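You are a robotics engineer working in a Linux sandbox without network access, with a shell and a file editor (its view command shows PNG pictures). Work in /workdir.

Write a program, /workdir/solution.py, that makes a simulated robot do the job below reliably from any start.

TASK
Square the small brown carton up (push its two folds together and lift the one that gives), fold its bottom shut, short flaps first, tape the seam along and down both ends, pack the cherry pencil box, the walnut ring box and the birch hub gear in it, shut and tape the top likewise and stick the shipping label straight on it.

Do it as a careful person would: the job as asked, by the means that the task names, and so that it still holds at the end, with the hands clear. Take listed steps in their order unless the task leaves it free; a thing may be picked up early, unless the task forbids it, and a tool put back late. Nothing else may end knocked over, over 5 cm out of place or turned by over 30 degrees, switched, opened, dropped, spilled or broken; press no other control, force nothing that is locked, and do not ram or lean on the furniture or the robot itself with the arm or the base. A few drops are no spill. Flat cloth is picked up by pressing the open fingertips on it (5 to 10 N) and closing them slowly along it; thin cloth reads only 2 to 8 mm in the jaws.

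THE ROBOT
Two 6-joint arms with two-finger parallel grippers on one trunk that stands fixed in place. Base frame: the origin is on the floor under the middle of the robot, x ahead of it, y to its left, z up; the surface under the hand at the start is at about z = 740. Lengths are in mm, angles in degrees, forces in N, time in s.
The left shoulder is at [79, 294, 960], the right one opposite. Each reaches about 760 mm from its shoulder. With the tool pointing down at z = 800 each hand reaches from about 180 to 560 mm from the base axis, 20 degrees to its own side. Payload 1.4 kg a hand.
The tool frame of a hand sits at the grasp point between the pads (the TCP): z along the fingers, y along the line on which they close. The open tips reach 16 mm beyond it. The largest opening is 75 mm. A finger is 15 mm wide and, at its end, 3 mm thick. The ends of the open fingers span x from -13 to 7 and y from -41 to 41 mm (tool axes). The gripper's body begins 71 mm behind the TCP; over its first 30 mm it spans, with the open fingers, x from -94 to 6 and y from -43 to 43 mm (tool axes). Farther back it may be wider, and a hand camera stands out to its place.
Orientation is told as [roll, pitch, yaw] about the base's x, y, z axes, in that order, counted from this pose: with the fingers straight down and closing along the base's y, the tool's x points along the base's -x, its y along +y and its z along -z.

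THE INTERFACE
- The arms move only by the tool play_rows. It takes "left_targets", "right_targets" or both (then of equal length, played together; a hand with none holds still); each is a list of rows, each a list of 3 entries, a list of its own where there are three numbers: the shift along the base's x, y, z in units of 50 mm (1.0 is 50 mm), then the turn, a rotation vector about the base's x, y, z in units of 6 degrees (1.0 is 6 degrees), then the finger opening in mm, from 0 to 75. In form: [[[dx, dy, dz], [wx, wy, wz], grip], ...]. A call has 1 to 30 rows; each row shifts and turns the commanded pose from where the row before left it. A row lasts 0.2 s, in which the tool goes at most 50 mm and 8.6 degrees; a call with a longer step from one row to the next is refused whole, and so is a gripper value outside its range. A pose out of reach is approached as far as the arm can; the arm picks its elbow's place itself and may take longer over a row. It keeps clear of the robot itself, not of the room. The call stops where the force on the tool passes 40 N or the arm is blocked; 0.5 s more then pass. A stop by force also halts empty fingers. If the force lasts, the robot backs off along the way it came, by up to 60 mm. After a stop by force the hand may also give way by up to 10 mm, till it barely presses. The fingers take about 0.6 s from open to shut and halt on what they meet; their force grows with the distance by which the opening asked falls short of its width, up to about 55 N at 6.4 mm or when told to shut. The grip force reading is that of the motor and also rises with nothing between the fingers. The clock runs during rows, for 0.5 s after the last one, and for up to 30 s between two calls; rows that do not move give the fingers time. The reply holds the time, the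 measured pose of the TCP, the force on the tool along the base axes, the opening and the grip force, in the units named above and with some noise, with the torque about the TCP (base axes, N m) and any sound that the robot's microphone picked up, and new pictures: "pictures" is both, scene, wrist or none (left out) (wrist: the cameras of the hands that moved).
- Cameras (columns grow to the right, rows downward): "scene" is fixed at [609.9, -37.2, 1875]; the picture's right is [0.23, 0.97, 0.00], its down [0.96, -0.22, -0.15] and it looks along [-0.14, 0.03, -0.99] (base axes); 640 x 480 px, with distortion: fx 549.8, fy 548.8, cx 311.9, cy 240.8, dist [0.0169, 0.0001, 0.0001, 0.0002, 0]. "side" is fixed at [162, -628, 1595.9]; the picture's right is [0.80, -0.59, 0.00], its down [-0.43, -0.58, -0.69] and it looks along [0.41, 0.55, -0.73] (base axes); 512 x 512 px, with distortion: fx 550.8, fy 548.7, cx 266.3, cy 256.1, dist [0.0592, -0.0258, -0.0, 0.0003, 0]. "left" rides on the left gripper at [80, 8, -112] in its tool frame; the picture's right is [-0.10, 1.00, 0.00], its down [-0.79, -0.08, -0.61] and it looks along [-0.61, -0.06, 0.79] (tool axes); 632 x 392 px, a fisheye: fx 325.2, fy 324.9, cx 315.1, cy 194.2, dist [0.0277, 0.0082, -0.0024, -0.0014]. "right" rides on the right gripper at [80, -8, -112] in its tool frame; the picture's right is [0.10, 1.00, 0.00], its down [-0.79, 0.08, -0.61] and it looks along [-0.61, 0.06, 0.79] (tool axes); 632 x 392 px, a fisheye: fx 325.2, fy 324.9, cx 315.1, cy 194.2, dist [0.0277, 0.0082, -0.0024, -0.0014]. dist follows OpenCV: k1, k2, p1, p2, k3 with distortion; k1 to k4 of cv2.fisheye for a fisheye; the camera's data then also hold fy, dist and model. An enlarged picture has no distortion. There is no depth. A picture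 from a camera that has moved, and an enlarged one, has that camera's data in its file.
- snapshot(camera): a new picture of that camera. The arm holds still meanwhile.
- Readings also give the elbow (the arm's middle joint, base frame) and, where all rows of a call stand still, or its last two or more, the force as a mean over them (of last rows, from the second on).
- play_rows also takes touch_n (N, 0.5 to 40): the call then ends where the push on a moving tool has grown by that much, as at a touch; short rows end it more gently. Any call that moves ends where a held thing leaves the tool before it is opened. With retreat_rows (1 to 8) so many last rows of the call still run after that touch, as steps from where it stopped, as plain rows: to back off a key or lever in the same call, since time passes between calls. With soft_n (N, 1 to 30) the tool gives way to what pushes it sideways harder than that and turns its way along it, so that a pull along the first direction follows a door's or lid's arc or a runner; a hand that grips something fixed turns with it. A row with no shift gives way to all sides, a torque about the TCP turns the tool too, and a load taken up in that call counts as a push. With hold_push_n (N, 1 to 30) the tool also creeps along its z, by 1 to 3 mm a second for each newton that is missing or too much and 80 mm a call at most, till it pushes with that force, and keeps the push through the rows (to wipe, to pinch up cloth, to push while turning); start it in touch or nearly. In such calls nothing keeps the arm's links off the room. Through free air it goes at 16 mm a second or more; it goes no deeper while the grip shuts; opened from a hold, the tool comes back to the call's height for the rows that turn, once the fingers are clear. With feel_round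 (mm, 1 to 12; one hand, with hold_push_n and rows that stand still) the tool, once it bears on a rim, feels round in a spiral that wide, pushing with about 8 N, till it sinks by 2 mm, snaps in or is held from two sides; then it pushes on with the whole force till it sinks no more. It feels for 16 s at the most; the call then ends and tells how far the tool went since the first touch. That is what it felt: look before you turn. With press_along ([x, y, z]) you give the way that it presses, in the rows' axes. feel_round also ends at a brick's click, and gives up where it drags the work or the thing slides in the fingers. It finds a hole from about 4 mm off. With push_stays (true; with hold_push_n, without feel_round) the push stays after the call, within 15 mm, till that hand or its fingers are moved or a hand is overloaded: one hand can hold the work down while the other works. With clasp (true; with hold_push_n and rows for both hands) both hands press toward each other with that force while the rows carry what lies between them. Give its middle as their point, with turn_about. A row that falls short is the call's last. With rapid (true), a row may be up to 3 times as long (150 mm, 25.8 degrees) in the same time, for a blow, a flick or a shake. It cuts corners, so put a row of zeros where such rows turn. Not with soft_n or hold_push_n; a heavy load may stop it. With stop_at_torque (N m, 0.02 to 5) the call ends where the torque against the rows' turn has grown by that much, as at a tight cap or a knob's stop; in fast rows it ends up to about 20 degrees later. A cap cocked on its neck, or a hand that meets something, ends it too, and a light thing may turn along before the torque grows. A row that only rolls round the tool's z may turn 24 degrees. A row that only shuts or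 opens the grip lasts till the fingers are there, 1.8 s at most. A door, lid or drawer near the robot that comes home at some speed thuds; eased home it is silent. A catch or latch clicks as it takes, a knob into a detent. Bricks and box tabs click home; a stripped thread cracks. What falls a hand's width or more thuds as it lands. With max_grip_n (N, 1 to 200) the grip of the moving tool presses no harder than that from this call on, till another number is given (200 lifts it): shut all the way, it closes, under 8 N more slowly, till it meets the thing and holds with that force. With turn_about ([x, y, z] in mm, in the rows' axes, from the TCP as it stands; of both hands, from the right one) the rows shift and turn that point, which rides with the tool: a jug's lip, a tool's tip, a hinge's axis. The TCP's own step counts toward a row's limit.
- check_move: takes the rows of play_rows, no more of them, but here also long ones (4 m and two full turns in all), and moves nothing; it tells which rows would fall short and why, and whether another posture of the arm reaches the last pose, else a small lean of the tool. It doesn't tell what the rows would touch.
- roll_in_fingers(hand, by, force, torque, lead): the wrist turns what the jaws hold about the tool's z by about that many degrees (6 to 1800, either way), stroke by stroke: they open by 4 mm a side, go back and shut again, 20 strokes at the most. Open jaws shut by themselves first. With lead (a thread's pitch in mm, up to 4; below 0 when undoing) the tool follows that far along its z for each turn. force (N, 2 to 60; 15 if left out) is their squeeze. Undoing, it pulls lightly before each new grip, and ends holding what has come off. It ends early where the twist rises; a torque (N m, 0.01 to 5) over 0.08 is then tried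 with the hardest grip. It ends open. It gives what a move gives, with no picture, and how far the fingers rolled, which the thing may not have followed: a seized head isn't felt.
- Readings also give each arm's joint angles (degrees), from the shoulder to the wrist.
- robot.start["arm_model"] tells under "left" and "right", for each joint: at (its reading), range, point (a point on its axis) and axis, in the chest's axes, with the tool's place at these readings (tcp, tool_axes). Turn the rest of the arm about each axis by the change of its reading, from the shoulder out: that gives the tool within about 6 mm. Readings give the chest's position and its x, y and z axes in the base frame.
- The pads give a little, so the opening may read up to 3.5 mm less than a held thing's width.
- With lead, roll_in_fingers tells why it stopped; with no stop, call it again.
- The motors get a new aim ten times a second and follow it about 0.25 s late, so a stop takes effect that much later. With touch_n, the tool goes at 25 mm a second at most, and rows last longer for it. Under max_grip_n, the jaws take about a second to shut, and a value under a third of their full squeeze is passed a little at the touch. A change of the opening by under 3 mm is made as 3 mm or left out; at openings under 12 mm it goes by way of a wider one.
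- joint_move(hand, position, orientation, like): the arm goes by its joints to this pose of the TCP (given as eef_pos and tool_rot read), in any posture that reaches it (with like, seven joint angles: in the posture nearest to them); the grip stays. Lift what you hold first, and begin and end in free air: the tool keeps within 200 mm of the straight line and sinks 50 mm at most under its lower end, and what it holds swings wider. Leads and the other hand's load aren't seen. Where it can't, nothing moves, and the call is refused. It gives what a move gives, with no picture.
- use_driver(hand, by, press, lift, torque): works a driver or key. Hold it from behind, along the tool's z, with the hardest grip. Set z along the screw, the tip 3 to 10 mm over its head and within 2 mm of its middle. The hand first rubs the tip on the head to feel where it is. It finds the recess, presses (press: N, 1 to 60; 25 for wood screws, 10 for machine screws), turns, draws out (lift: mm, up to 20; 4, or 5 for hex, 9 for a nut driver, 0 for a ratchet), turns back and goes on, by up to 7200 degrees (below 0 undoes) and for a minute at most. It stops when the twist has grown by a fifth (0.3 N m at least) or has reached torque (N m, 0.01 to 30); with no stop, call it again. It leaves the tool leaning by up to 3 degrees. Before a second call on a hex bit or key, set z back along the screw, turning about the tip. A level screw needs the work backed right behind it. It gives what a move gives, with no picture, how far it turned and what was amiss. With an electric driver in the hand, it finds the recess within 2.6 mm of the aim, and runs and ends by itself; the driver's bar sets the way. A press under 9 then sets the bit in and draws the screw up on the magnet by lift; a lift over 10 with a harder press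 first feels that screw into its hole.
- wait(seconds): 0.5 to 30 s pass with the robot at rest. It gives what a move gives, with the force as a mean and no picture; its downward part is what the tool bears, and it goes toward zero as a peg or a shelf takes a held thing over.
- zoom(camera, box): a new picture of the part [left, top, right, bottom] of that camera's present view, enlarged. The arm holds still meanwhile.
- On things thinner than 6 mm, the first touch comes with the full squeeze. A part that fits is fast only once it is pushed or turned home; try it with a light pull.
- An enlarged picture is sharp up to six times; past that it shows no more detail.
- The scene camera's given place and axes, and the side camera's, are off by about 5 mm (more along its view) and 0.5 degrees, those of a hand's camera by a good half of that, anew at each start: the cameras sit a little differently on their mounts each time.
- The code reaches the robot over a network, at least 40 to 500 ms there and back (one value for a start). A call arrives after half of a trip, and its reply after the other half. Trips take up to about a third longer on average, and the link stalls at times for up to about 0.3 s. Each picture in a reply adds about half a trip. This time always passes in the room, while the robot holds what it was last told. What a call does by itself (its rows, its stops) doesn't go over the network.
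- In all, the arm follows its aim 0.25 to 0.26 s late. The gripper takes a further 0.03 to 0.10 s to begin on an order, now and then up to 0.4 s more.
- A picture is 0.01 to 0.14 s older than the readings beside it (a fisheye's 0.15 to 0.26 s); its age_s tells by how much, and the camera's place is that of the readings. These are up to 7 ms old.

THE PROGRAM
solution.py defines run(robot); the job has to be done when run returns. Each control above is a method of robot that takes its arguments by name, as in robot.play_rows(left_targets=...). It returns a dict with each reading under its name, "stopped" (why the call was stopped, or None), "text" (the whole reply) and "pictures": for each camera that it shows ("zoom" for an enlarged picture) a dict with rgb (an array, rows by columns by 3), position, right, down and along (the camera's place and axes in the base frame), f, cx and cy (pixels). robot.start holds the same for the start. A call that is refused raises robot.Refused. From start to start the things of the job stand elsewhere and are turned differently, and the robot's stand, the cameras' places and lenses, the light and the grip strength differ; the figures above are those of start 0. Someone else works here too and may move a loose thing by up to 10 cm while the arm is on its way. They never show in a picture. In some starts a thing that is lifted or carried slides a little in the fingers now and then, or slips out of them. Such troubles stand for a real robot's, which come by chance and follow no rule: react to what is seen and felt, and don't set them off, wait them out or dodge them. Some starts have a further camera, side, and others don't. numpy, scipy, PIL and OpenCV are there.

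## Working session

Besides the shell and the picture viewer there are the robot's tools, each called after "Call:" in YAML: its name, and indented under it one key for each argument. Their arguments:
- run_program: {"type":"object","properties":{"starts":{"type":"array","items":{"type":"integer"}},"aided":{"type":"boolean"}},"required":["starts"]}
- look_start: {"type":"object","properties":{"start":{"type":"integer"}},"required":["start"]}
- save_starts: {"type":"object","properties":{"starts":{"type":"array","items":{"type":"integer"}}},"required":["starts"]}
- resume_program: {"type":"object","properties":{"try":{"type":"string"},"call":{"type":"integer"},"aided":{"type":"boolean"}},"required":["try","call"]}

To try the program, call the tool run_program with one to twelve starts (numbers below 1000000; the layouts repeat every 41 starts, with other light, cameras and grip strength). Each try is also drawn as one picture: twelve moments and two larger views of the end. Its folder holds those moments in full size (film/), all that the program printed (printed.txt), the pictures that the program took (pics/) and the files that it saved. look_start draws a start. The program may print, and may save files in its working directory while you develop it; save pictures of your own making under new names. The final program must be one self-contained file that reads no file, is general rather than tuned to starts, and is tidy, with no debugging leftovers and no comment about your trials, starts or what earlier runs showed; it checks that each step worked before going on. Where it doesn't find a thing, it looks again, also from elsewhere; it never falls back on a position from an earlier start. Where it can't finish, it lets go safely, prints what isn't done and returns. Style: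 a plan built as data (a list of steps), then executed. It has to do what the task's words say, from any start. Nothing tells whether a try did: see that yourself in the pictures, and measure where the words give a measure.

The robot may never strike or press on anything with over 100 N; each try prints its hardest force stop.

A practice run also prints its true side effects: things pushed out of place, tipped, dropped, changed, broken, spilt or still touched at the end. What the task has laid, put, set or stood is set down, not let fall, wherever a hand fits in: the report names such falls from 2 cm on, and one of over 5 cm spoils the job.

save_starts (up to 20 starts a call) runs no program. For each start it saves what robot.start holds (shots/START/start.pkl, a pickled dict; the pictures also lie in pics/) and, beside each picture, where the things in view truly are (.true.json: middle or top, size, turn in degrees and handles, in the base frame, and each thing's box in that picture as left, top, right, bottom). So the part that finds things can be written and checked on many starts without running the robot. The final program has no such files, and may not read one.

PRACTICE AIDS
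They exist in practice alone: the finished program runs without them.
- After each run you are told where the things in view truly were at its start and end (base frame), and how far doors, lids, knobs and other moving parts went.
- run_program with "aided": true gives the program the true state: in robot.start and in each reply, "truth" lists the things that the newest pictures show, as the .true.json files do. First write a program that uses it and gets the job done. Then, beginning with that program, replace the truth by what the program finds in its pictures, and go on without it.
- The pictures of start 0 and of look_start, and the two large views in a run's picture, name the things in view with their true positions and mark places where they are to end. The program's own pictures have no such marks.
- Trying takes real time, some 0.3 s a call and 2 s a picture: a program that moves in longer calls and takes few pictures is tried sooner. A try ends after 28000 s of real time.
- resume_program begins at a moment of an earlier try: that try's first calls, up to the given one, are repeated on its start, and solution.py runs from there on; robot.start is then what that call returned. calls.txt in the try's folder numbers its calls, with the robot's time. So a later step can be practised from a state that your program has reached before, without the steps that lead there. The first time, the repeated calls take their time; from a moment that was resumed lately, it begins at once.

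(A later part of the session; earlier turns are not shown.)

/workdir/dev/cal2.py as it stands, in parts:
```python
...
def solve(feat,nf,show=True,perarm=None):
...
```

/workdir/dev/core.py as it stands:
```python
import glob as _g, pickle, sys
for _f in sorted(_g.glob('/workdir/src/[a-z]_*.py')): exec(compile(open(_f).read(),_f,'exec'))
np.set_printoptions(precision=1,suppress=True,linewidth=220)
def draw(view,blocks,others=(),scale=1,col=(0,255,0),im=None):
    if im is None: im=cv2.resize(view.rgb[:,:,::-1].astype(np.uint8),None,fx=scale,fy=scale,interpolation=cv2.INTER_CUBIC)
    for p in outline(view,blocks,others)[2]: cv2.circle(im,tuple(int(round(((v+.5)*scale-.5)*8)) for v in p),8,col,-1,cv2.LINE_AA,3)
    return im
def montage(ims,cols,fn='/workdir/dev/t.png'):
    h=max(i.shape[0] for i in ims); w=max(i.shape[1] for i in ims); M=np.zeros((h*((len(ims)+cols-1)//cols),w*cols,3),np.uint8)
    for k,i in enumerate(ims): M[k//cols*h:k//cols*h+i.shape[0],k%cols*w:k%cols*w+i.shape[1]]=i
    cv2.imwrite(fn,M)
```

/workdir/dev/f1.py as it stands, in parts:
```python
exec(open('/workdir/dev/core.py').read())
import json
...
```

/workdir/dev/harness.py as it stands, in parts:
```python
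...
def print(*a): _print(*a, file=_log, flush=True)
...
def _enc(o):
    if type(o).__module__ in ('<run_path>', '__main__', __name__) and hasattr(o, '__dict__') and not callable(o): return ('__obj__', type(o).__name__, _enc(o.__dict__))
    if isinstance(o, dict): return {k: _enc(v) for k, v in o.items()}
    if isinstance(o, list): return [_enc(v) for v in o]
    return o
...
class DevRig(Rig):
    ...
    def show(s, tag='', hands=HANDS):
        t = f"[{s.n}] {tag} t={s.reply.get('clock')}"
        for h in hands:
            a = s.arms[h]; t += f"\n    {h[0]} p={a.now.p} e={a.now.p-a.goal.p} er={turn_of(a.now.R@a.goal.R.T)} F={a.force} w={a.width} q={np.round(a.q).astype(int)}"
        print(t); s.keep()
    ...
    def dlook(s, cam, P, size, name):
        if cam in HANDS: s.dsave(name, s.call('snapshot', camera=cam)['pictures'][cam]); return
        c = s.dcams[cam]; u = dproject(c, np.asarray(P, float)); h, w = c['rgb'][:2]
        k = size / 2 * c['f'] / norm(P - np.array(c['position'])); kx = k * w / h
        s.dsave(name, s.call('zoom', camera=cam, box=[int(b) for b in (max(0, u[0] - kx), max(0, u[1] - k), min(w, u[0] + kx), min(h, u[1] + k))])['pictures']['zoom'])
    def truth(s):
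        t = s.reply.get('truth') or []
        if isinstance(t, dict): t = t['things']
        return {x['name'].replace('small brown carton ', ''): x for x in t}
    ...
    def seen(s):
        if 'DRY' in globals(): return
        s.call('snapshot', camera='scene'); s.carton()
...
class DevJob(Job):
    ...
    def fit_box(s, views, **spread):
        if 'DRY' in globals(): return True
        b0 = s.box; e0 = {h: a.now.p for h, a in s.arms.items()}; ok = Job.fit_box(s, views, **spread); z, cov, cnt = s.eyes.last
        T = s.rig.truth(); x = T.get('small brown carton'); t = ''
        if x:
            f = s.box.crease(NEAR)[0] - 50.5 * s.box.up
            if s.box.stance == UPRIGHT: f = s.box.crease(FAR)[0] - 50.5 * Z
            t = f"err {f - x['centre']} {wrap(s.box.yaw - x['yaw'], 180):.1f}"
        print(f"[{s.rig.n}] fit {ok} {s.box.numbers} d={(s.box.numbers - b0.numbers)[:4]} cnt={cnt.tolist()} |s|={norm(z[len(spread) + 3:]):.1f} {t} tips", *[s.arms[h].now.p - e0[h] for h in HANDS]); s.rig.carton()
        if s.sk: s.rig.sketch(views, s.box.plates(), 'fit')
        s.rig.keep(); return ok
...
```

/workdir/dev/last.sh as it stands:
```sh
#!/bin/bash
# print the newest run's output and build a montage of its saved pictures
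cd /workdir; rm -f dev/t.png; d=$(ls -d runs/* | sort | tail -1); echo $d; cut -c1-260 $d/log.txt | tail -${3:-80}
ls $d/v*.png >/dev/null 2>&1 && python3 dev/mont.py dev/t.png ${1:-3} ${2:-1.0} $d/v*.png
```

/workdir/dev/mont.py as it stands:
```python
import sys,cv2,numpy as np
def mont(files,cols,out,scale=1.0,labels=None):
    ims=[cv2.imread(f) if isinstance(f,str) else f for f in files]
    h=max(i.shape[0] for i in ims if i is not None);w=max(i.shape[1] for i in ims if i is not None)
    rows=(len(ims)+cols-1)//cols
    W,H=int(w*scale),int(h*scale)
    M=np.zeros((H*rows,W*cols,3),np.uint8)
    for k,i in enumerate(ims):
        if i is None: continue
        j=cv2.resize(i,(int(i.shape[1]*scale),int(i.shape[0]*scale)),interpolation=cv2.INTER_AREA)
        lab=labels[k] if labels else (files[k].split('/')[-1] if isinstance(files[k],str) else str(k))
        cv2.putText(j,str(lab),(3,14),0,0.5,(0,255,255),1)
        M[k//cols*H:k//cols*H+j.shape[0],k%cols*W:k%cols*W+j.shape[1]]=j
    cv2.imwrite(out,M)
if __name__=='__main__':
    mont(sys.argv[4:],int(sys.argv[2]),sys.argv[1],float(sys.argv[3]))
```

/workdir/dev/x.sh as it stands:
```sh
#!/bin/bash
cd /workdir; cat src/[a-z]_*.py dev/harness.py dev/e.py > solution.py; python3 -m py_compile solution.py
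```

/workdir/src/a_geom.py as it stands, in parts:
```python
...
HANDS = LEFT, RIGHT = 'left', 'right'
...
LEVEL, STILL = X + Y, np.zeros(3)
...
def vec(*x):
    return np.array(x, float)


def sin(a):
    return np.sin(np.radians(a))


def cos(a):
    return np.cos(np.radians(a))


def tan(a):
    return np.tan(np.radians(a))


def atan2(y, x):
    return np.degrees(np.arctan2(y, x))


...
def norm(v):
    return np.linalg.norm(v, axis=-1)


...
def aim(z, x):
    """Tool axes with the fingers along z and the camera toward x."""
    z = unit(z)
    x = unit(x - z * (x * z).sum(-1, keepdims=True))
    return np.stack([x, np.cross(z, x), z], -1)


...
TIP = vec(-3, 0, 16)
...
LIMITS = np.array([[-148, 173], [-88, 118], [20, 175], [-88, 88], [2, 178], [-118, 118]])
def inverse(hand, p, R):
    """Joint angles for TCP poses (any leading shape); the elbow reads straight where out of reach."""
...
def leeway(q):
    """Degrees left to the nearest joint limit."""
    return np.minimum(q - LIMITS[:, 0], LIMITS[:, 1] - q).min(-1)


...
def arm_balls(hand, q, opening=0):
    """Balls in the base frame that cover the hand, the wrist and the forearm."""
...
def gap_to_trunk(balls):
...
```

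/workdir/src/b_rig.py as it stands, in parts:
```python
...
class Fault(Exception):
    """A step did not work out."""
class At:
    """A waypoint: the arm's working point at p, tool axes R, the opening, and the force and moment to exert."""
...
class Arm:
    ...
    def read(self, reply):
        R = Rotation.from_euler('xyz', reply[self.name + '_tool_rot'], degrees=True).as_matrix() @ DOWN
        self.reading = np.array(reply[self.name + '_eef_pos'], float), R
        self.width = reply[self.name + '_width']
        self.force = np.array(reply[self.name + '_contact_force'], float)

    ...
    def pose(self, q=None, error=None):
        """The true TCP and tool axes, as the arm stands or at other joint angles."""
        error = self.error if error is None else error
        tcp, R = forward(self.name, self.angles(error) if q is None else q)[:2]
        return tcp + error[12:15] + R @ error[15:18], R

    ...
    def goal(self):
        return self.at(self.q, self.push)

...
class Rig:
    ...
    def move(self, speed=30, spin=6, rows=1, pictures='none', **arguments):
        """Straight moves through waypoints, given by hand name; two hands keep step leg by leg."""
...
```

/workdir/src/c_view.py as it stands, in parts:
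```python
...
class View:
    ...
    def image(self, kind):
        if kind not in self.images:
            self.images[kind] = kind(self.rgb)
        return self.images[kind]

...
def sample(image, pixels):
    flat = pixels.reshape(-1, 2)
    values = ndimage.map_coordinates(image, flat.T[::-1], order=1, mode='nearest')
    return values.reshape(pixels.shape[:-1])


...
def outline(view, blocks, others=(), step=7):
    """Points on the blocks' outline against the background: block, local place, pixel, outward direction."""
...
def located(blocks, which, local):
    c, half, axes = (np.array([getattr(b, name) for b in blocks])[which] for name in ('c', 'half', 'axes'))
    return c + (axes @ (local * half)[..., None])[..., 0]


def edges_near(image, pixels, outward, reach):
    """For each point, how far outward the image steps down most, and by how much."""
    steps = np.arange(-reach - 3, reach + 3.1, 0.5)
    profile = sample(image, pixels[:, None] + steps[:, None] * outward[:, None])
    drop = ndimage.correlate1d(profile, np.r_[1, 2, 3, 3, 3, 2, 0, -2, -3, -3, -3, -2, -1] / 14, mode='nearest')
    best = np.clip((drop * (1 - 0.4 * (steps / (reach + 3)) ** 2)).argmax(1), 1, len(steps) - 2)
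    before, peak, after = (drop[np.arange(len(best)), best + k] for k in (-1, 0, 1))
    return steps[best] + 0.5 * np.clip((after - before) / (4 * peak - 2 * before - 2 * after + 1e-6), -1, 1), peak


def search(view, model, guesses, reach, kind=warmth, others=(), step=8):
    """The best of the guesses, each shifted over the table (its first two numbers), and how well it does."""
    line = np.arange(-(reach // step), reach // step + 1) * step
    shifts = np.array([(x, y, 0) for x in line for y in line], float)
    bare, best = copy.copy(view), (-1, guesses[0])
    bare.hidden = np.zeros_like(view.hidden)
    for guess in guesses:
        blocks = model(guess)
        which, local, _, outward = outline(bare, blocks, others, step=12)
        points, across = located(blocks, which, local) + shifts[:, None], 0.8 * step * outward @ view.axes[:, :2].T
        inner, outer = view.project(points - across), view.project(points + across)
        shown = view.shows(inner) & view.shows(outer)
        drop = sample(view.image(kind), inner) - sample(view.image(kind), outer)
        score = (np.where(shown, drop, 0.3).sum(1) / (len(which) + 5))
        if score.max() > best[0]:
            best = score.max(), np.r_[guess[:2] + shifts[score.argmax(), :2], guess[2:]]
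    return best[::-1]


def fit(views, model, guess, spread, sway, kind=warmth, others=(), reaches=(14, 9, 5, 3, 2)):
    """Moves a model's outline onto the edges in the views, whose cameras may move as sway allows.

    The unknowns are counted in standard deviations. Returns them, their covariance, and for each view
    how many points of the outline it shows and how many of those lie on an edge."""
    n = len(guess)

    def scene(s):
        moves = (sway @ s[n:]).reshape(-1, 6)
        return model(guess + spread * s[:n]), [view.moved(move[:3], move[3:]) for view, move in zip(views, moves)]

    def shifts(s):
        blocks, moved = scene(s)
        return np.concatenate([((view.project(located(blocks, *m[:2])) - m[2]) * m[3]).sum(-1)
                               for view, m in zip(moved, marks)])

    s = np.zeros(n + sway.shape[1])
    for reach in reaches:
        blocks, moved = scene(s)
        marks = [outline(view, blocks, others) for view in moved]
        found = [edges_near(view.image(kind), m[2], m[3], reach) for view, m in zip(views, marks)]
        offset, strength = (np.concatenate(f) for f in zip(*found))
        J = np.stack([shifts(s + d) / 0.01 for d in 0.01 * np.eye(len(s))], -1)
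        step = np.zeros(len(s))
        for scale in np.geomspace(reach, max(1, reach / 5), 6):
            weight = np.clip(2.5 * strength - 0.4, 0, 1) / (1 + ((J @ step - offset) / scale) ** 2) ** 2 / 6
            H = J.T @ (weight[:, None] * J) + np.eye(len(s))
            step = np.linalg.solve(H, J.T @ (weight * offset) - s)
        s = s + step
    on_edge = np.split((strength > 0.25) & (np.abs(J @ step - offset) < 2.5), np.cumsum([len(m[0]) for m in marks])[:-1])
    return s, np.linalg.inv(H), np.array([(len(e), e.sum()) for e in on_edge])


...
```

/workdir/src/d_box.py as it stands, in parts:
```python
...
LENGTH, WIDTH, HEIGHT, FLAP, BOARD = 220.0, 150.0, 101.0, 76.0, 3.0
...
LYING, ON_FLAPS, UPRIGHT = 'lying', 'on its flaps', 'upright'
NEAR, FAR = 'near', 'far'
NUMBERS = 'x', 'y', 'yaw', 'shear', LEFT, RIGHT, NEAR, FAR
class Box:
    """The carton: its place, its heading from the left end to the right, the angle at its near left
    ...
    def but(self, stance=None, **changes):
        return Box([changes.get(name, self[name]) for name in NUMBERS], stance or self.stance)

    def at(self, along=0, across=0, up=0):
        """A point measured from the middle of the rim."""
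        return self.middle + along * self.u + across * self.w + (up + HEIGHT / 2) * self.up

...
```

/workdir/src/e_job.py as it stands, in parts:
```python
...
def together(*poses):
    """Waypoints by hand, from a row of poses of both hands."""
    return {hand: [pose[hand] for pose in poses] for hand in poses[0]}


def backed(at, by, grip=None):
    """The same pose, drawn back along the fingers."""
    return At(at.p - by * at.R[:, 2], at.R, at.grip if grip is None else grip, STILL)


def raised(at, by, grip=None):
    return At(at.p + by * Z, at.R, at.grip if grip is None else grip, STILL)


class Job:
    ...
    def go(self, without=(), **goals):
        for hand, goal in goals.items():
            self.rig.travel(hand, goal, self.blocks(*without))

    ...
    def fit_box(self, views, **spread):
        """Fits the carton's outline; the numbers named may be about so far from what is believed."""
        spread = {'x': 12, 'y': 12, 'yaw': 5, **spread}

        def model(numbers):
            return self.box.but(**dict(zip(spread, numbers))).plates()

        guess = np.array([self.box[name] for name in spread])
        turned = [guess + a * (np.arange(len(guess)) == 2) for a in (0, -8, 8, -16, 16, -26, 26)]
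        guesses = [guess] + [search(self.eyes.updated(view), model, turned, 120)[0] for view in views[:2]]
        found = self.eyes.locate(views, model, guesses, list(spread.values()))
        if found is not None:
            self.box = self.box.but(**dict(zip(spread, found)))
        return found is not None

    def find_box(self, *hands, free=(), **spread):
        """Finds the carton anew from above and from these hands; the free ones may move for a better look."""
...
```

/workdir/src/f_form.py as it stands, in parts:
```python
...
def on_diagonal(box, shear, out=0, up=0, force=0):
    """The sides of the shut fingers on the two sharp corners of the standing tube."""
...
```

```bash
cd /workdir; dev/last.sh 5 0.5
```

```text
runs/046_start22
[13] fit True [442.6 -22.3 -90.    2.    0.    0.    0.    0. ] d=[-1.4  9.7 -3.   0. ] cnt=[[235, 198], [150, 139], [148, 140], [148, 137], [134, 134]] |s|=4.4 err [-2.4  0.6 -0.5] 0.0 tips [ 1.1 -0.9 -6.4] [-3.1 -2.6  3.4]
    C [445.0, 52.0, 742.0] yaw -90.0 tilt 0 bbf=0 fbf=0 lbf=0 rbf=-0 rtf=-0 bw=178 lw=2 rw=2
[18] fit True [442.  -21.9 -90.    2.    0.    0.    0.    0. ] d=[-0.6  0.4 -0.   0. ] cnt=[[235, 199], [104, 97], [97, 93]] |s|=2.5 err [-3.   1.  -0.5] -0.0 tips [-1.  -1.5  1.9] [-3.2  5.8 -0.6]
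    C [445.0, 52.0, 742.0] yaw -90.0 tilt 0 bbf=0 fbf=0 lbf=0 rbf=-0 btf=0 ltf=0 rtf=-0 bw=178 lw=2 rw=2
touch left 4.6684793936333335
touch right -2.042078044106006
[23] pushed t=45.6
    l p=[439.4 181.2 739.4] e=[-1.6  1.7 -0.2] er=[0.2 0.3 0.1] F=[ 2.1  8.5 22.5] w=0.0 q=[ 7 47 96 34 68  8]
    r p=[ 438.8 -201.6  744.7] e=[-3.2  0.3  0.7] er=[-0.6  0.7  0.8] F=[  2.8 -20.3   3.2] w=0.0 q=[13 50 86 44 90 13]
[25] up t=51.5
    l p=[439.4 180.9 739.5] e=[-1.6  1.4 -0.1] er=[-0.   0.3  0.1] F=[ 1.4  9.1 22.5] w=0.0 q=[ 7 47 96 34 68  8]
    r p=[446.1 -60.8 892.5] e=[ 4.1  0.1 20.1] er=[ 1.5 -1.8  0.4] F=[ 4.7 -0.9  7.2] w=0.0 q=[24 45 66 62 75 25]
[31] fit True [440.9   4.5 -91.7  33.5   0.    0.    0.    0. ] d=[-1.1  3.7 -1.7  7.5] cnt=[[225, 195], [124, 90], [105, 60]] |s|=0.9 err [-3.3  0.  -0.5] -0.7 tips [0.3 0.1 0.1] [-0.1 -0.2 -0.1]
    C [446.0, 67.0, 742.0] yaw -91.0 tilt 0 fbf=0 lbf=0 rbf=-0 btf=0 ftf=0 ltf=1 rtf=-0 bw=150 lw=30 rw=30
[35] fit True [440.8   5.2 -91.4  31.4   0.    0.    0.    0. ] d=[-0.1  0.7  0.3 -2. ] cnt=[[213, 194], [78, 68]] |s|=2.7 err [-3.6  2.2 -0.5] -0.4 tips [7.5 0.  5.5] [-0.4  0.9 -0. ]
    C [446.0, 67.0, 742.0] yaw -91.0 tilt 0 bbf=0 fbf=0 lbf=0 rbf=-0 btf=0 ltf=1 rtf=-0 bw=150 lw=30 rw=30
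[38] pinch t=75.0
    l p=[347.4 -21.2 845.2] e=[ 6.5 -5.   9.4] er=[-0.5 -2.3 -0.6] F=[ 3.2 -1.2 -3.2] w=2.8 q=[ 62  20 147 -42 110 -55]
    r p=[ 331.4 -348.4 1064.9] e=[-1.6 -1.1  4. ] er=[ 0.  -0.9 -0.3] F=[ 1.  -1.5  2.5] w=0.0 q=[-10 -25 110  55  90   0]
[46] fit True [404.3  -2.1 -74.   32.    0.    0.    0.    0. ] d=[-5.7 -2.1  1.   0.6] cnt=[[202, 194], [234, 186]] |s|=1.5 err [-2.9 -1.4  0.5] -0.0 tips [-1.9 -1.6 -2.6] [-1.1 -1.3 -0.2]
    C [350.0, 49.0, 866.0] yaw -74.0 tilt 90 bbf=-3 fbf=0 lbf=0 rbf=0 ltf=-1 rtf=1 bw=148 lw=32 rw=32
[51] fit True [401.8  -1.4 -74.4  32.1   0.    0.    0.    0. ] d=[-2.5  0.7 -0.4  0.1] cnt=[[295, 259], [53, 42], [71, 65]] |s|=2.8 err [-5.1 -0.4  0.5] -0.4 tips [ 0.9  2.7 -1.3] [ 0.5 -3.  -0. ]
    C [350.0, 49.0, 866.0] yaw -74.0 tilt 90 bbf=-3 fbf=0 lbf=0 rbf=0 ftf=1 ltf=-1 rtf=1 bw=148 lw=32 rw=32
[53] squeezed t=105.7
    l p=[383.4  90.6 843.7] e=[6.2 8.1 0.8] er=[-0.1 -1.1  2.8] F=[-4.1 10.9  0.4] w=0.0 q=[ 44   9 132   8 119  59]
    r p=[460.2 -80.8 837.5] e=[  1.3 -13.2  -5.4] er=[-0.5  1.3 -0.9] F=[ 7.2 -6.2  0.1] w=0.0 q=[ 23  27 109   7  70  -5]
    C [338.0, -33.0, 867.0] yaw -110.0 tilt 90 bbf=-4 lbf=7 rbf=1 btf=1 ftf=0 ltf=-1 rtf=1 bw=45 lw=135 rw=135
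[59] fit True [398.    0.8 -96.3  96.    0.    0.    0.    0. ] d=[-3.8  2.2 -0.6  8. ] cnt=[[307, 206], [76, 66], [66, 31]] |s|=2.2 err [-4.4 -0.6  0.5] -0.3 tips [-0.3 -0.5 -0.5] [ 0.3 -1.2 -0.3]
    C [326.0, 2.0, 866.0] yaw -96.0 tilt 90 bbf=-4 fbf=1 lbf=2 rbf=1 btf=1 ltf=-1 rtf=1 bw=87 lw=93 rw=93
```

```bash
cd /workdir; d=runs/046_start22; python3 dev/mont.py dev/t.png 3 0.9 $d/v031* $d/v059*
```

```text
(no output)
```

View /workdir/dev/t.png

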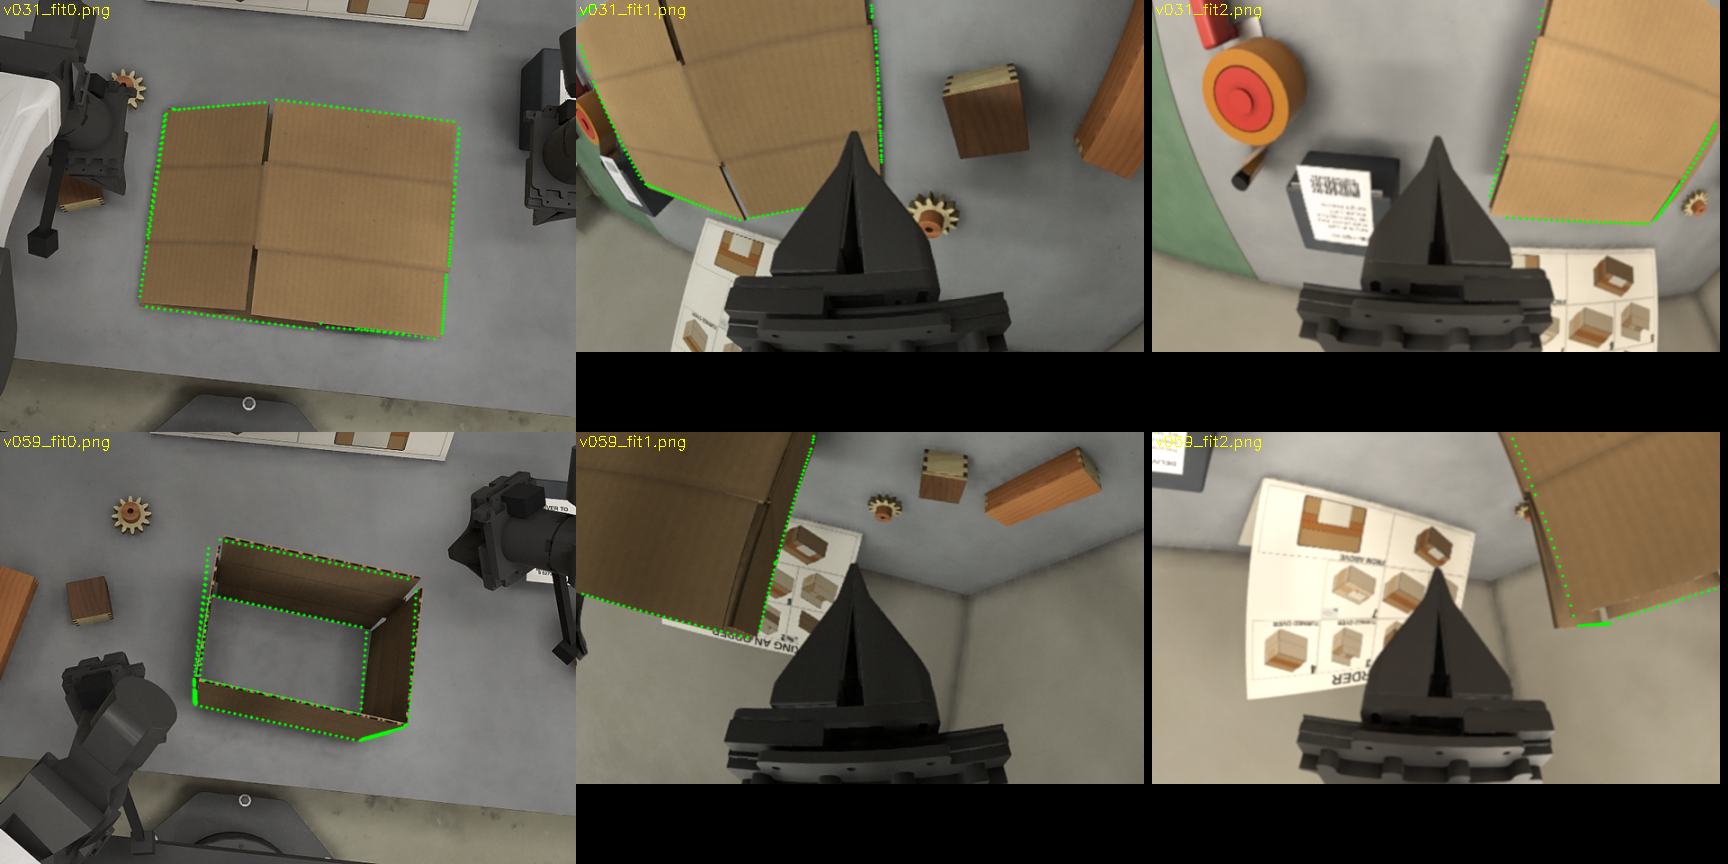

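```bash
cd /workdir; python3 - <<'EOF'
p='src/c_view.py'; s=open(p).read()
i=s.index("def edges_near("); j=s.index("def search(")
s=s[:i]+'''def edges_near(image, pixels, outward, reach):
    """For each point, how far outward the image steps down most within its reach, and by how much."""
    steps = np.arange(-1, 1.001, 0.5 / (reach.max(initial=0) + 4)) * (reach.max(initial=0) + 4)
    profile = sample(image, pixels[:, None] + steps[:, None] * outward[:, None])
    drop = ndimage.correlate1d(profile, np.r_[1, 2, 3, 3, 3, 2, 0, -2, -3, -3, -3, -2, -1] / 14, mode='nearest')
    far = np.abs(steps) / (reach[:, None] + 3)
    best = np.clip(np.where(far < 1, drop * (1 - 0.4 * far ** 2), -1).argmax(1), 1, len(steps) - 2)
    before, peak, after = (drop[np.arange(len(best)), best + k] for k in (-1, 0, 1))
    return steps[best] + 0.5 * np.clip((after - before) / (4 * peak - 2 * before - 2 * after + 1e-6), -1, 1), peak


'''+s[j:]
s=s.replace("def fit(views, model, guess, spread, sway, kind=warmth, others=(), reaches=(14, 9, 5, 3, 2)):","def fit(views, model, guess, spread, sway, kind=warmth, others=()):")
i=s.index("    for reach in reaches:"); j=s.index("    return s, np.linalg.inv(H)")
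s=s[:i]+'''    for wide in (1.5, 1, 0.5, 0.25, 0.1, 0):
        blocks, moved = scene(s)
        marks = [outline(view, blocks, others) for view in moved]
        cuts = np.cumsum([len(m[0]) for m in marks])[:-1]
        J = np.stack([shifts(s + d) / 0.01 for d in 0.01 * np.eye(len(s))], -1)
        blur = np.hypot(0.7, 0.7 * np.concatenate([view.f[0] / norm(located(blocks, *m[:2]) - view.eye)
                                                   for view, m in zip(moved, marks)]))
        reach = np.clip(wide * norm(J), 2 * blur, 40)
        found = [edges_near(view.image(kind), m[2], m[3], r) for view, m, r in zip(views, marks, np.split(reach, cuts))]
        offset, strength = (np.concatenate(f) for f in zip(*found))
        step = np.zeros(len(s))
        for scale in np.geomspace(reach, np.maximum(1.5 * blur, reach / 4), 6):
            weight = np.clip(2.5 * strength - 0.4, 0, 1) / (1 + ((J @ step - offset) / scale) ** 2) ** 2 / (5 * blur ** 2)
            H = J.T @ (weight[:, None] * J) + np.eye(len(s))
            step = np.linalg.solve(H, J.T @ (weight * offset) - s)
        s = s + step
    on_edge = np.split((strength > 0.25) & (np.abs(J @ step - offset) < 2.2 * blur), cuts)
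'''+s[j:]
open(p,'w').write(s)
p='dev/harness.py'; s=open(p).read()
s=s.replace("        b0 = s.box; e0","        pickle.dump(_enc(dict(views=[dict(v.__dict__, rgb=v.rgb.astype(np.uint8), images={}) for v in views], box=s.box, spread=spread, arms=s.arms, eyes=(s.eyes.scene_error, s.eyes.doubt), truth=s.rig.truth())), open(f'f{s.rig.n:03d}.pkl', 'wb'))\n        b0 = s.box; e0")
open(p,'w').write(s)
p='src/e_job.py'; s=open(p).read()
s=s.replace("""        spread = {'x': 12, 'y': 12, 'yaw': 5, **spread}
""","""        loose = dict.fromkeys(NUMBERS[4:], 1.5) if self.box.shear > 5 else {}
        spread = {'x': 12, 'y': 12, 'yaw': 5, **loose, **spread}
""")
open(p,'w').write(s)
EOF
cat > src/g_flaps.py <<'EOF'

# ----------------------------------------------------------------------------- the flaps

def pinching_short_flap(box, hand, angle=0, grip=None, force=0):
    hinge, crease, inward = box.crease(hand)
    along = cos(angle) * Z + sin(angle) * inward
    return At(hinge + 12 * crease + 46 * along, aim(tan(33) * crease - along, -crease), grip, -force * Z)


def pinch(job, hand, pose, flaps):
    """Takes a flap between the fingers; pose gives the grasp for the carton as it is found."""
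    job.go(**{hand: backed(pose(job.box), 65, 50)})
    job.find_box(hand, **flaps)
    job.move(15, **{hand: [backed(pose(job.box), 50), pose(job.box)]})
    job.move(rows=4, **{hand: At(grip=0)})
    job.rig.show('pinch', [hand])
    if job.arms[hand].width < 1.2:
        job.move(20, **{hand: [At(grip=40), backed(pose(job.box), 65)]})
        raise Fault('the fingers missed the flap')


def let_go(job, hand, back=85, grip=30):
    job.move(rows=3, **{hand: At(grip=grip, push=STILL)})
    job.move(20, **{hand: backed(job.arms[hand].goal, back)})


def crease_short_flap(job, hand, carry=False):
    """Breaks a short flap's stiff crease by bending it in the fingers, and may carry the carton into place by it."""
    pinch(job, hand, lambda box: pinching_short_flap(box, hand, box[hand]), dict(shear=3))
    job.move(8, 4, **{hand: [pinching_short_flap(job.box, hand, a, force=2) for a in (10, 25, 40, 54)]})
    job.rig.seen()
    job.move(8, 6, **{hand: [pinching_short_flap(job.box, hand, a, force=1) for a in (40, 27, 12 if carry else 22)]})
    if carry:
        job.box = job.box.but(x=job.spot[0], y=job.spot[1], yaw=-70)
        job.move(15, 4, **{hand: pinching_short_flap(job.box, hand, 12)})
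    let_go(job, hand)
    job.box = job.box.but(**{hand: 24})
    job.find_box(hand, shear=4, **{hand: 8})


def on_flap(box, flap, angle, radius, R, force=0, along=0):
    """The shut fingertips on the outside of a flap that is folded by this angle."""
    hinge, crease, inward = box.crease(flap)
    way, outside = sin(angle) * inward + cos(angle) * Z, sin(angle) * Z - cos(angle) * inward
    thick = BOARD / 2 + np.abs(outside @ R) @ vec(7.5, 3, 0)
    return At(hinge + along * crease + radius * way + thick * outside, R, 0, -force * outside)


def on_short_flap(box, hand, angle, force=0, radius=None):
    inward = box.crease(hand)[2]
    lean = np.interp(angle, (0, 60, 90, 120, 150), (25, 35, 35, 28, 15))
    if hand == LEFT:
        along, tilt = 0, np.interp(angle, (0, 45, 120), (20, 12, 4))
    else:
        along, tilt = np.interp(angle, (45, 90), (0, -15)), np.interp(angle, (0, 45, 90), (28, 18, 10))
    return on_flap(box, hand, angle, radius or np.interp(angle, (30, 90), (68, 62)),
                   aim(tan(lean) * inward + tan(tilt) * box.w - Z, -inward), force, along)


def fold_short_flaps(job):
    """Pushes both short flaps in; the left is bent so far that it stays, the right hand keeps the right one down."""
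    def pushing(angle, force=0, radius=None):
        return {hand: on_short_flap(job.box, hand, min(angle, end), force, radius)
                for hand, end in ((LEFT, 180), (RIGHT, 92))}

    start = min(job.box[LEFT], job.box[RIGHT])
    job.go(**pushing(start - 25, 0, 125))
    job.find_box(*HANDS, shear=3, left=5, right=5)
    job.move(15, **together(pushing(start - 28, 0, 72), pushing(start - 12)))
    job.move(8, **together(*(pushing(a, np.interp(a - start, (0, 25), (0.5, 4.2))) for a in np.linspace(start, 92, 6))))
    job.rig.show('92'); job.rig.seen()
    job.move(8, **together(*(pushing(a, 4) for a in (110, 130, 156))))
    job.rig.show('156'); job.rig.seen()
    job.move(10, **together(pushing(130, 3), pushing(110, 2.5), pushing(92, 2.5)))
    job.move(15, left=[on_short_flap(job.box, LEFT, 60), on_short_flap(job.box, LEFT, 25, 0, 130)])
    job.box = job.box.but(left=88, right=90)


def pinching_far_flap(box, angle=0, moment=0):
    along = cos(angle) * Z - sin(angle) * box.w
    return At(box.crease(FAR)[0] - 83 * box.u + 48 * along, aim(tan(60) * box.u - along, -along), None,
              -4 * moment * Z, moment * box.u)


def on_near_flap(box, angle, force=0, radius=68):
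    R = aim(tan(np.interp(angle, (0, 90), (25, 35))) * box.w - tan(35) * box.u - Z, -box.w)
    return on_flap(box, NEAR, angle, radius, R, force)


def braced(path, hold):
    """The right hand's path, while the left, which holds the carton as given, pushes back."""
    return {RIGHT: path, LEFT: [At(hold.p, hold.R, None, hold.push[:3] - at.push[:3] * LEVEL,
                                   hold.push[3:] - np.cross(at.p - hold.p, at.push[:3]) * Z / 1000) for at in path]}


def fold_long_flaps(job):
    """The left hand bends the far flap over the short ones, which frees the right hand to push the near one shut."""
    pinch(job, LEFT, lambda box: pinching_far_flap(box, box[FAR]), dict(shear=3))
    box = job.box
    job.move(8, 4, left=[pinching_far_flap(box, a, m) for a, m in ((8, 0.12), (20, 0.2), (32, 0.25), (44, 0.3))])
    job.rig.show('far'); job.rig.seen()
    hold = job.left.goal
    job.move(10, right=raised(job.right.goal, 12))
    job.move(right=[At(job.right.goal.p + 100 * Z + 20 * box.u), on_near_flap(box, -20, 0, 125)])
    job.box = box.but(far=42, right=86)
    box = job.find_box(RIGHT, x=6, y=6, yaw=3, shear=3, far=6)
    job.move(15, right=on_near_flap(box, -14, 0, 68))
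    for angles in ((0, 12, 25), (38, 50), (62, 75), (85, 93)):
        job.move(8, **braced([on_near_flap(box, a, np.interp(a, (0, 25), (1, 6.5))) for a in angles], hold))
        job.rig.show(f'near {angles[-1]}'); job.rig.seen()
EOF
cat > dev/e.py <<'EOF'
def exp(robot):
    j = DevJob(robot, ('046_start22', 59)); j.find_box(*HANDS, shear=6)
    crease_short_flap(j, LEFT, True); crease_short_flap(j, RIGHT); fold_short_flaps(j); fold_long_flaps(j); j.rig.dlook('scene', j.box.at(), 450, 'end')
EOF
dev/x.sh; python3 dev/dry.py | awk '{ if ($0 ~ /lee=-|lee=[0-9]\(|trunk=-|trunk=1?[0-9] |arms=-|arms=[12]?[0-9]$/ || $0 !~ /lee=/) print }'
```

```text
crease_short_flap:1014 l n=15 lee=-11(J4) trunk=135 table=193 dq=6 | arms=91
crease_short_flap:1016 l n=9 lee=-3(J4) trunk=139 table=196 dq=8 | arms=105
crease_short_flap:1020 l n=5 lee=-7(J4) trunk=143 table=225 dq=5 | arms=205
crease_short_flap:1014 r n=15 lee=30(J5) trunk=142 table=195 dq=4 | arms=-62
crease_short_flap:1016 r n=7 lee=35(J5) trunk=144 table=198 dq=5 | arms=-58
crease_short_flap:1020 r n=3 lee=48(J4) trunk=144 table=205 dq=0 | arms=5
crease_short_flap:1020 r n=5 lee=32(J4) trunk=139 table=218 dq=3 | arms=-28
fold_short_flaps:1051 l n=9 lee=-2(J4) trunk=129 table=284 dq=12 | arms=-13
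fold_long_flaps:1088 r n=21 lee=1(J4) trunk=130 table=209 dq=10 | arms=143
```

Call:
resume_program:
  try: "046_start22"
  call: 59
  aided: true

```text
start 22: the program ran to its end; ended at 144 s after 22 calls; force stops 0; side effects: order carton right bottom is still touched; picture: runs/047_start22/film.png
truly, at the start (base frame, mm): small brown carton middle [445.0, 52.0, 742.0], turned -90.0 degrees; cherry pencil box middle [417.0, 385.0, 757.0], turned -13.0 degrees; small brown carton inside top [400.0, 52.0, 818.0], turned -90.0 degrees; walnut ring box middle [461.0, 268.0, 760.0], turned 17.0 degrees; birch hub gear middle [591.0, 228.0, 754.0], turned -50.0 degrees; shipping label middle [590.0, -333.0, 815.0], turned -90.0 degrees; small brown carton back bottom flap middle [356.0, -98.0, 751.0], turned to 0.0 degrees (shut 90.0, open 0.0); small brown carton right bottom flap middle [360.0, -133.0, 744.0], turned to -0.0 degrees (shut 90.0, open 0.0); small brown carton front bottom flap middle [356.0, 52.0, 742.0], turned to 0.0 degrees (shut 90.0, open 0.0); small brown carton back wall middle [445.0, -98.0, 751.0], turned to 178.0 degrees (shut 90.0, open 0.0); small brown carton left bottom flap middle [360.0, 87.0, 748.0], turned to 0.0 degrees (shut 90.0, open 0.0); small brown carton right wall middle [445.0, -133.0, 744.0], turned to 2.0 degrees (shut 90.0, open 0.0); small brown carton left wall middle [445.0, 87.0, 748.0], turned to 2.0 degrees (shut 90.0, open 0.0); small brown carton back top flap middle [534.0, -98.0, 751.0], turned to 0.0 degrees (shut 90.0, open 0.0); small brown carton right top flap middle [530.0, -133.0, 744.0], turned to -0.0 degrees (shut 90.0, open 0.0); small brown carton front top flap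 middle [534.0, 52.0, 742.0], turned to 0.0 degrees (shut 90.0, open 0.0)
truly, at the end (base frame, mm): small brown carton middle [371.0, 1.0, 866.0], turned -61.0 degrees; cherry pencil box middle [417.0, 385.0, 757.0], turned -13.0 degrees; small brown carton inside top [438.0, 38.0, 911.0], turned -61.0 degrees; walnut ring box middle [461.0, 268.0, 760.0], turned 17.0 degrees; birch hub gear middle [591.0, 228.0, 754.0], turned -50.0 degrees; shipping label middle [590.0, -333.0, 815.0], turned -90.0 degrees; small brown carton right bottom flap middle [494.0, -64.0, 951.0], turned to 3.1 degrees (shut 90.0, open 0.0); small brown carton right wall middle [495.0, -66.0, 866.0], turned to 84.8 degrees (shut 90.0, open 0.0); small brown carton left bottom flap middle [392.0, 119.0, 950.0], turned to 18.2 degrees (shut 90.0, open 0.0); small brown carton front bottom flap middle [371.0, 1.0, 955.0], turned to 0.5 degrees (shut 90.0, open 0.0); small brown carton back bottom flap middle [513.0, 64.0, 955.0], turned to -3.8 degrees (shut 90.0, open 0.0); small brown carton back wall middle [511.0, 63.0, 866.0], turned to 95.2 degrees (shut 90.0, open 0.0); small brown carton left wall middle [387.0, 130.0, 866.0], turned to 84.8 degrees (shut 90.0, open 0.0); small brown carton right top flap middle [495.0, -65.0, 782.0], turned to 1.3 degrees (shut 90.0, open 0.0); small brown carton back top flap middle [510.0, 63.0, 778.0], turned to 1.2 degrees (shut 90.0, open 0.0); small brown carton front top flap middle [371.0, 1.0, 778.0], turned to 1.2 degrees (shut 90.0, open 0.0)
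truly, parts that move: small brown carton back bottom flap turns from 90 (shut) to 0 (open) degrees: 0 at the start, -14.8 to 0 on the way, -3.8 at the end; small brown carton right bottom flap turns from 90 (shut) to 0 (open) degrees: -0 at the start, -0 to 3.1 on the way, 3.1 at the end; small brown carton front bottom flap turns from 90 (shut) to 0 (open) degrees: 0 at the start, 0 to 1.3 on the way, 0.5 at the end; small brown carton back wall turns from 90 (shut) to 0 (open) degrees: 178 at the start, 45 to 178 on the way, 95.2 at the end; small brown carton left bottom flap turns from 90 (shut) to 0 (open) degrees: 0 at the start, 0 to 52.1 on the way, 18.2 at the end; small brown carton right wall turns from 90 (shut) to 0 (open) degrees: 2 at the start, 2 to 135 on the way, 84.8 at the end; small brown carton left wall turns from 90 (shut) to 0 (open) degrees: 2 at the start, 2 to 135 on the way, 84.8 at the end; small brown carton back top flap turns from 90 (shut) to 0 (open) degrees: 0 at the start, -1 to 1.4 on the way, 1.2 at the end
```

```bash
cd /workdir; dev/last.sh 5 0.55
```

```text
runs/047_start22
[62] fit True [397.6  -2.6 -96.3  92.8   1.9   0.4   0.6  -3.6] d=[-0.4 -3.4 -0.  -3.2] cnt=[[326, 309], [75, 28], [69, 40]] |s|=3.0 err [-4.7  0.2  0.5] -0.3 tips [0. 0. 0.] [0. 0. 0.]
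    C [326.0, 2.0, 866.0] yaw -96.0 tilt 90 bbf=-4 fbf=1 lbf=2 rbf=1 btf=1 ltf=-1 rtf=1 bw=87 lw=93 rw=93
[65] fit True [397.2  -2.5 -96.2  92.7   1.3   0.2   1.   -4.1] d=[-0.4  0.1  0.2 -0.1] cnt=[[188, 177], [97, 87]] |s|=1.9 err [-5.1  0.3  0.5] -0.2 tips [-2.5 -0.6 -1.6] [0.1 0.1 0. ]
    C [326.0, 2.0, 866.0] yaw -96.0 tilt 90 bbf=-4 fbf=1 lbf=2 rbf=1 btf=1 ltf=-1 rtf=1 bw=87 lw=93 rw=93
[67] pinch t=121.5
    l p=[421.1 104.7 959.6] e=[ 0.  -1.9  0.6] er=[ 0.1 -0.1 -0.1] F=[ 4.  -3.5  1.6] w=2.5 q=[ 34   8 102  42 107  26]
    C [327.0, -5.0, 866.0] yaw -95.0 tilt 90 bbf=-4 fbf=1 lbf=52 rbf=1 btf=1 ftf=0 ltf=-1 bw=89 lw=91 rw=91
[75] fit True [438.3  25.  -63.3  87.1  12.9   1.8   1.4  -4.8] d=[18.3 10.   6.7 -5.6] cnt=[[190, 127], [123, 86]] |s|=3.2 err [-5.6 -3.   0.5] -1.3 tips [-0.7  1.2  0.9] [ 0.2 -0.4 -0. ]
    C [374.0, -3.0, 866.0] yaw -62.0 tilt 90 bbf=-4 fbf=0 lbf=18 rbf=1 ftf=1 ltf=-1 rtf=1 bw=95 lw=85 rw=85
[78] fit True [438.4  26.1 -61.6  85.7  15.5   0.7   1.4  -4.9] d=[ 0.1  1.1  1.7 -1.4] cnt=[[169, 127], [110, 100]] |s|=1.4 err [-5.4 -2.3  0.5] 0.4 tips [ 0.2 -0.1 -0. ] [-1.8  0.   0.6]
    C [374.0, -3.0, 866.0] yaw -62.0 tilt 90 bbf=-4 fbf=0 lbf=18 rbf=1 ftf=1 ltf=-1 rtf=1 bw=95 lw=85 rw=85
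[80] pinch t=143.0
    r p=[501.8 -64.4 958.9] e=[-0.3  2.2 -0.1] er=[0.6 0.2 0.2] F=[-0.4 -0.4  0.7] w=2.5 q=[29 29 74 44 93  3]
   [81] >> ['right hand out of reach, approached as far as the arm can: row 2 (row 2: the arm would meet the other arm; short by 6.0 mm and 3.0 degrees)'] None
ps(j); j.rig.dlook('scene', j.box.at(), 450, 'end')
                                      ~~~~~~~~~~~~~~~~~^^^^^^^^^^
  File "solution.py", line 1014, in crease_short_flap
    job.move(8, 4, **{hand: [pinching_short_flap(job.box, hand, a, force=2) for a in (10, 25, 40, 54)]})
    ~~~~~~~~^^^^^^^^^^^^^^^^^^^^^^^^^^^^^^^^^^^^^^^^^^^^^^^^^^^^^^^^^^^^^^^^^^^^^^^^^^^^^^^^^^^^^^^^^^^^
  File "solution.py", line 351, in move
    return self.play(paths, pictures, **arguments)
           ~~~~~~~~~^^^^^^^^^^^^^^^^^^^^^^^^^^^^^^
  File "solution.py", line 378, in play
    raise Fault(f"the move was cut short: {reply['stopped'] or 'out of reach'}")
<run_path>.Fault: the move was cut short: out of reach
```

```bash
cd /workdir; cat > dev/k.py <<'EOF'
exec(open('/workdir/dev/core.py').read())
def J(h,at): return inverse(h,at.p-at.R@TIP,at.R)
def rep(h,path,grip=0):
    q=np.array([J(h,a) for a in path]); m=np.minimum(q-LIMITS[:,0],LIMITS[:,1]-q).min(0); B=arm_balls(h,q,grip)
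    return f"{m.min():4.0f}(J{m.argmin()+1}) t{gap_to_trunk(B).min():4.0f}"
def lee(h,path): return leeway(np.array([J(h,a) for a in path])).min()
def B0(x=420,y=15,yaw=-70,shear=90,st=ON_FLAPS,f=(0,0,0,0)): return Box((x,y,yaw,shear,*f),st)
EOF
cat > dev/s7.py <<'EOF'
exec(open('/workdir/dev/k.py').read())
def P(box,flap,a,lean,cam):
    hinge,crease,inward=box.crease(flap); along=cos(a)*Z+sin(a)*inward
    return At(hinge+12*crease+46*along,aim(tan(lean)*crease-along,-cam*crease),0)
for flap in HANDS:
  for h in HANDS:
    for lean in (20,33,45,55):
        print(flap,h,lean,*[rep(h,[backed(P(B0(x,15,yaw),flap,0,lean,1),65)]+[P(B0(x,15,yaw),flap,a,lean,1) for a in (0,20,40,54)]+[backed(P(B0(x,15,yaw),flap,22,lean,1),85)]) for x in (390,420,460) for yaw in (-70,-96)],sep=' | ')
for D in (-63,-45,-36):
    for x in (390,420,460):
        print(D,x,*[h[0]+rep(h,[on_diagonal(B0(x,15,D-atan2(150*sin(s),220+150*cos(s)),s),s,o,u)[h] for s,o,u in ((133,0,0),(80,25,0),(80,45,110))]) for h in HANDS],*[h[0]+rep(h,[on_diagonal(B0(x,15,D-11.5,30),30,o,u)[h] for o,u in ((0,0),(25,0),(45,60))]) for h in HANDS])
EOF
python3 dev/s7.py
```

```text
left | left | 20 |  -62(J4) t 135 |  -24(J4) t 138 |  -68(J4) t 138 |  -33(J4) t 142 |  -78(J4) t 144 |  -38(J4) t 149
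left | left | 33 |  -49(J4) t 132 |    7(J4) t 130 |  -54(J4) t 134 |    9(J4) t 133 |  -60(J4) t 137 |    9(J4) t 137
left | left | 45 |  -28(J4) t 117 |   23(J5) t 126 |  -32(J4) t 131 |   23(J5) t 128 |  -41(J4) t 133 |   24(J5) t 131
left | left | 55 |  -16(J4) t  97 |   20(J5) t 108 |  -14(J4) t 115 |   22(J5) t 113 |  -12(J4) t 132 |   25(J5) t 122
left | right | 20 |  -19(J4) t 145 |  -41(J4) t 141 |  -23(J3) t 149 |  -46(J4) t 144 |  -31(J3) t 155 |  -53(J4) t 149
left | right | 33 |   20(J4) t 134 |  -21(J3) t 134 |   17(J4) t 139 |  -26(J3) t 142 |   -3(J3) t 143 |  -33(J3) t 146
left | right | 45 |   43(J4) t 108 |   -8(J3) t 115 |   43(J4) t 128 |  -11(J3) t 136 |   44(J4) t 136 |  -17(J3) t 144
left | right | 55 |   42(J3) t  88 |   20(J4) t 102 |   48(J3) t 108 |   22(J4) t 124 |   56(J3) t 133 |   11(J3) t 142
right | left | 20 |  -44(J4) t 137 |  -23(J4) t 141 |  -49(J4) t 141 |  -27(J4) t 144 |  -57(J4) t 145 |  -34(J3) t 149
right | left | 33 |  -31(J4) t 130 |   11(J4) t 132 |  -34(J4) t 139 |    6(J4) t 138 |  -39(J3) t 143 |  -12(J3) t 142
right | left | 45 |  -20(J4) t 127 |   32(J4) t 109 |  -21(J4) t 137 |   33(J4) t 129 |  -27(J3) t 143 |   33(J4) t 136
right | left | 55 |  -13(J4) t 119 |   39(J3) t  93 |  -13(J3) t 139 |   44(J5) t 114 |  -18(J3) t 145 |   47(J5) t 134
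right | right | 20 |   -6(J4) t 144 |  -58(J4) t 138 |  -15(J4) t 149 |  -63(J4) t 142 |  -19(J4) t 159 |  -71(J4) t 149
right | right | 33 |   25(J4) t 134 |  -39(J4) t 132 |   26(J4) t 136 |  -41(J4) t 135 |   26(J4) t 141 |  -44(J4) t 138
right | right | 45 |   27(J5) t 128 |   -8(J4) t 119 |   29(J5) t 130 |   -6(J4) t 130 |   31(J5) t 134 |   -5(J4) t 133
right | right | 55 |   29(J5) t 112 |   14(J4) t 102 |   32(J5) t 119 |   18(J5) t 122 |   35(J5) t 130 |   18(J5) t 130
-63 390 l  21(J3) t  21 r  51(J4) t 141 l  16(J3) t  20 r  58(J4) t 145
-63 420 l  26(J3) t  37 r  48(J4) t 146 l  20(J3) t  26 r  54(J4) t 150
-63 460 l  34(J3) t  70 r  42(J4) t 152 l  27(J3) t  55 r  48(J4) t 156
-45 390 l  28(J3) t  20 r  30(J4) t 150 l  22(J3) t  20 r  33(J4) t 158
-45 420 l  31(J3) t  21 r  16(J3) t 154 l  24(J3) t  20 r   9(J3) t 164
-45 460 l  36(J3) t  43 r -17(J3) t 161 l  28(J3) t  26 r -20(J3) t 175
-36 390 l   8(J6) t  20 r  -7(J3) t 154 l  -1(J6) t  20 r -10(J3) t 167
-36 420 l  16(J6) t  20 r -18(J3) t 159 l  10(J6) t  20 r -22(J3) t 176
-36 460 l  26(J6) t  38 r -34(J3) t 167 l  22(J6) t  22 r -38(J3) t 181
```

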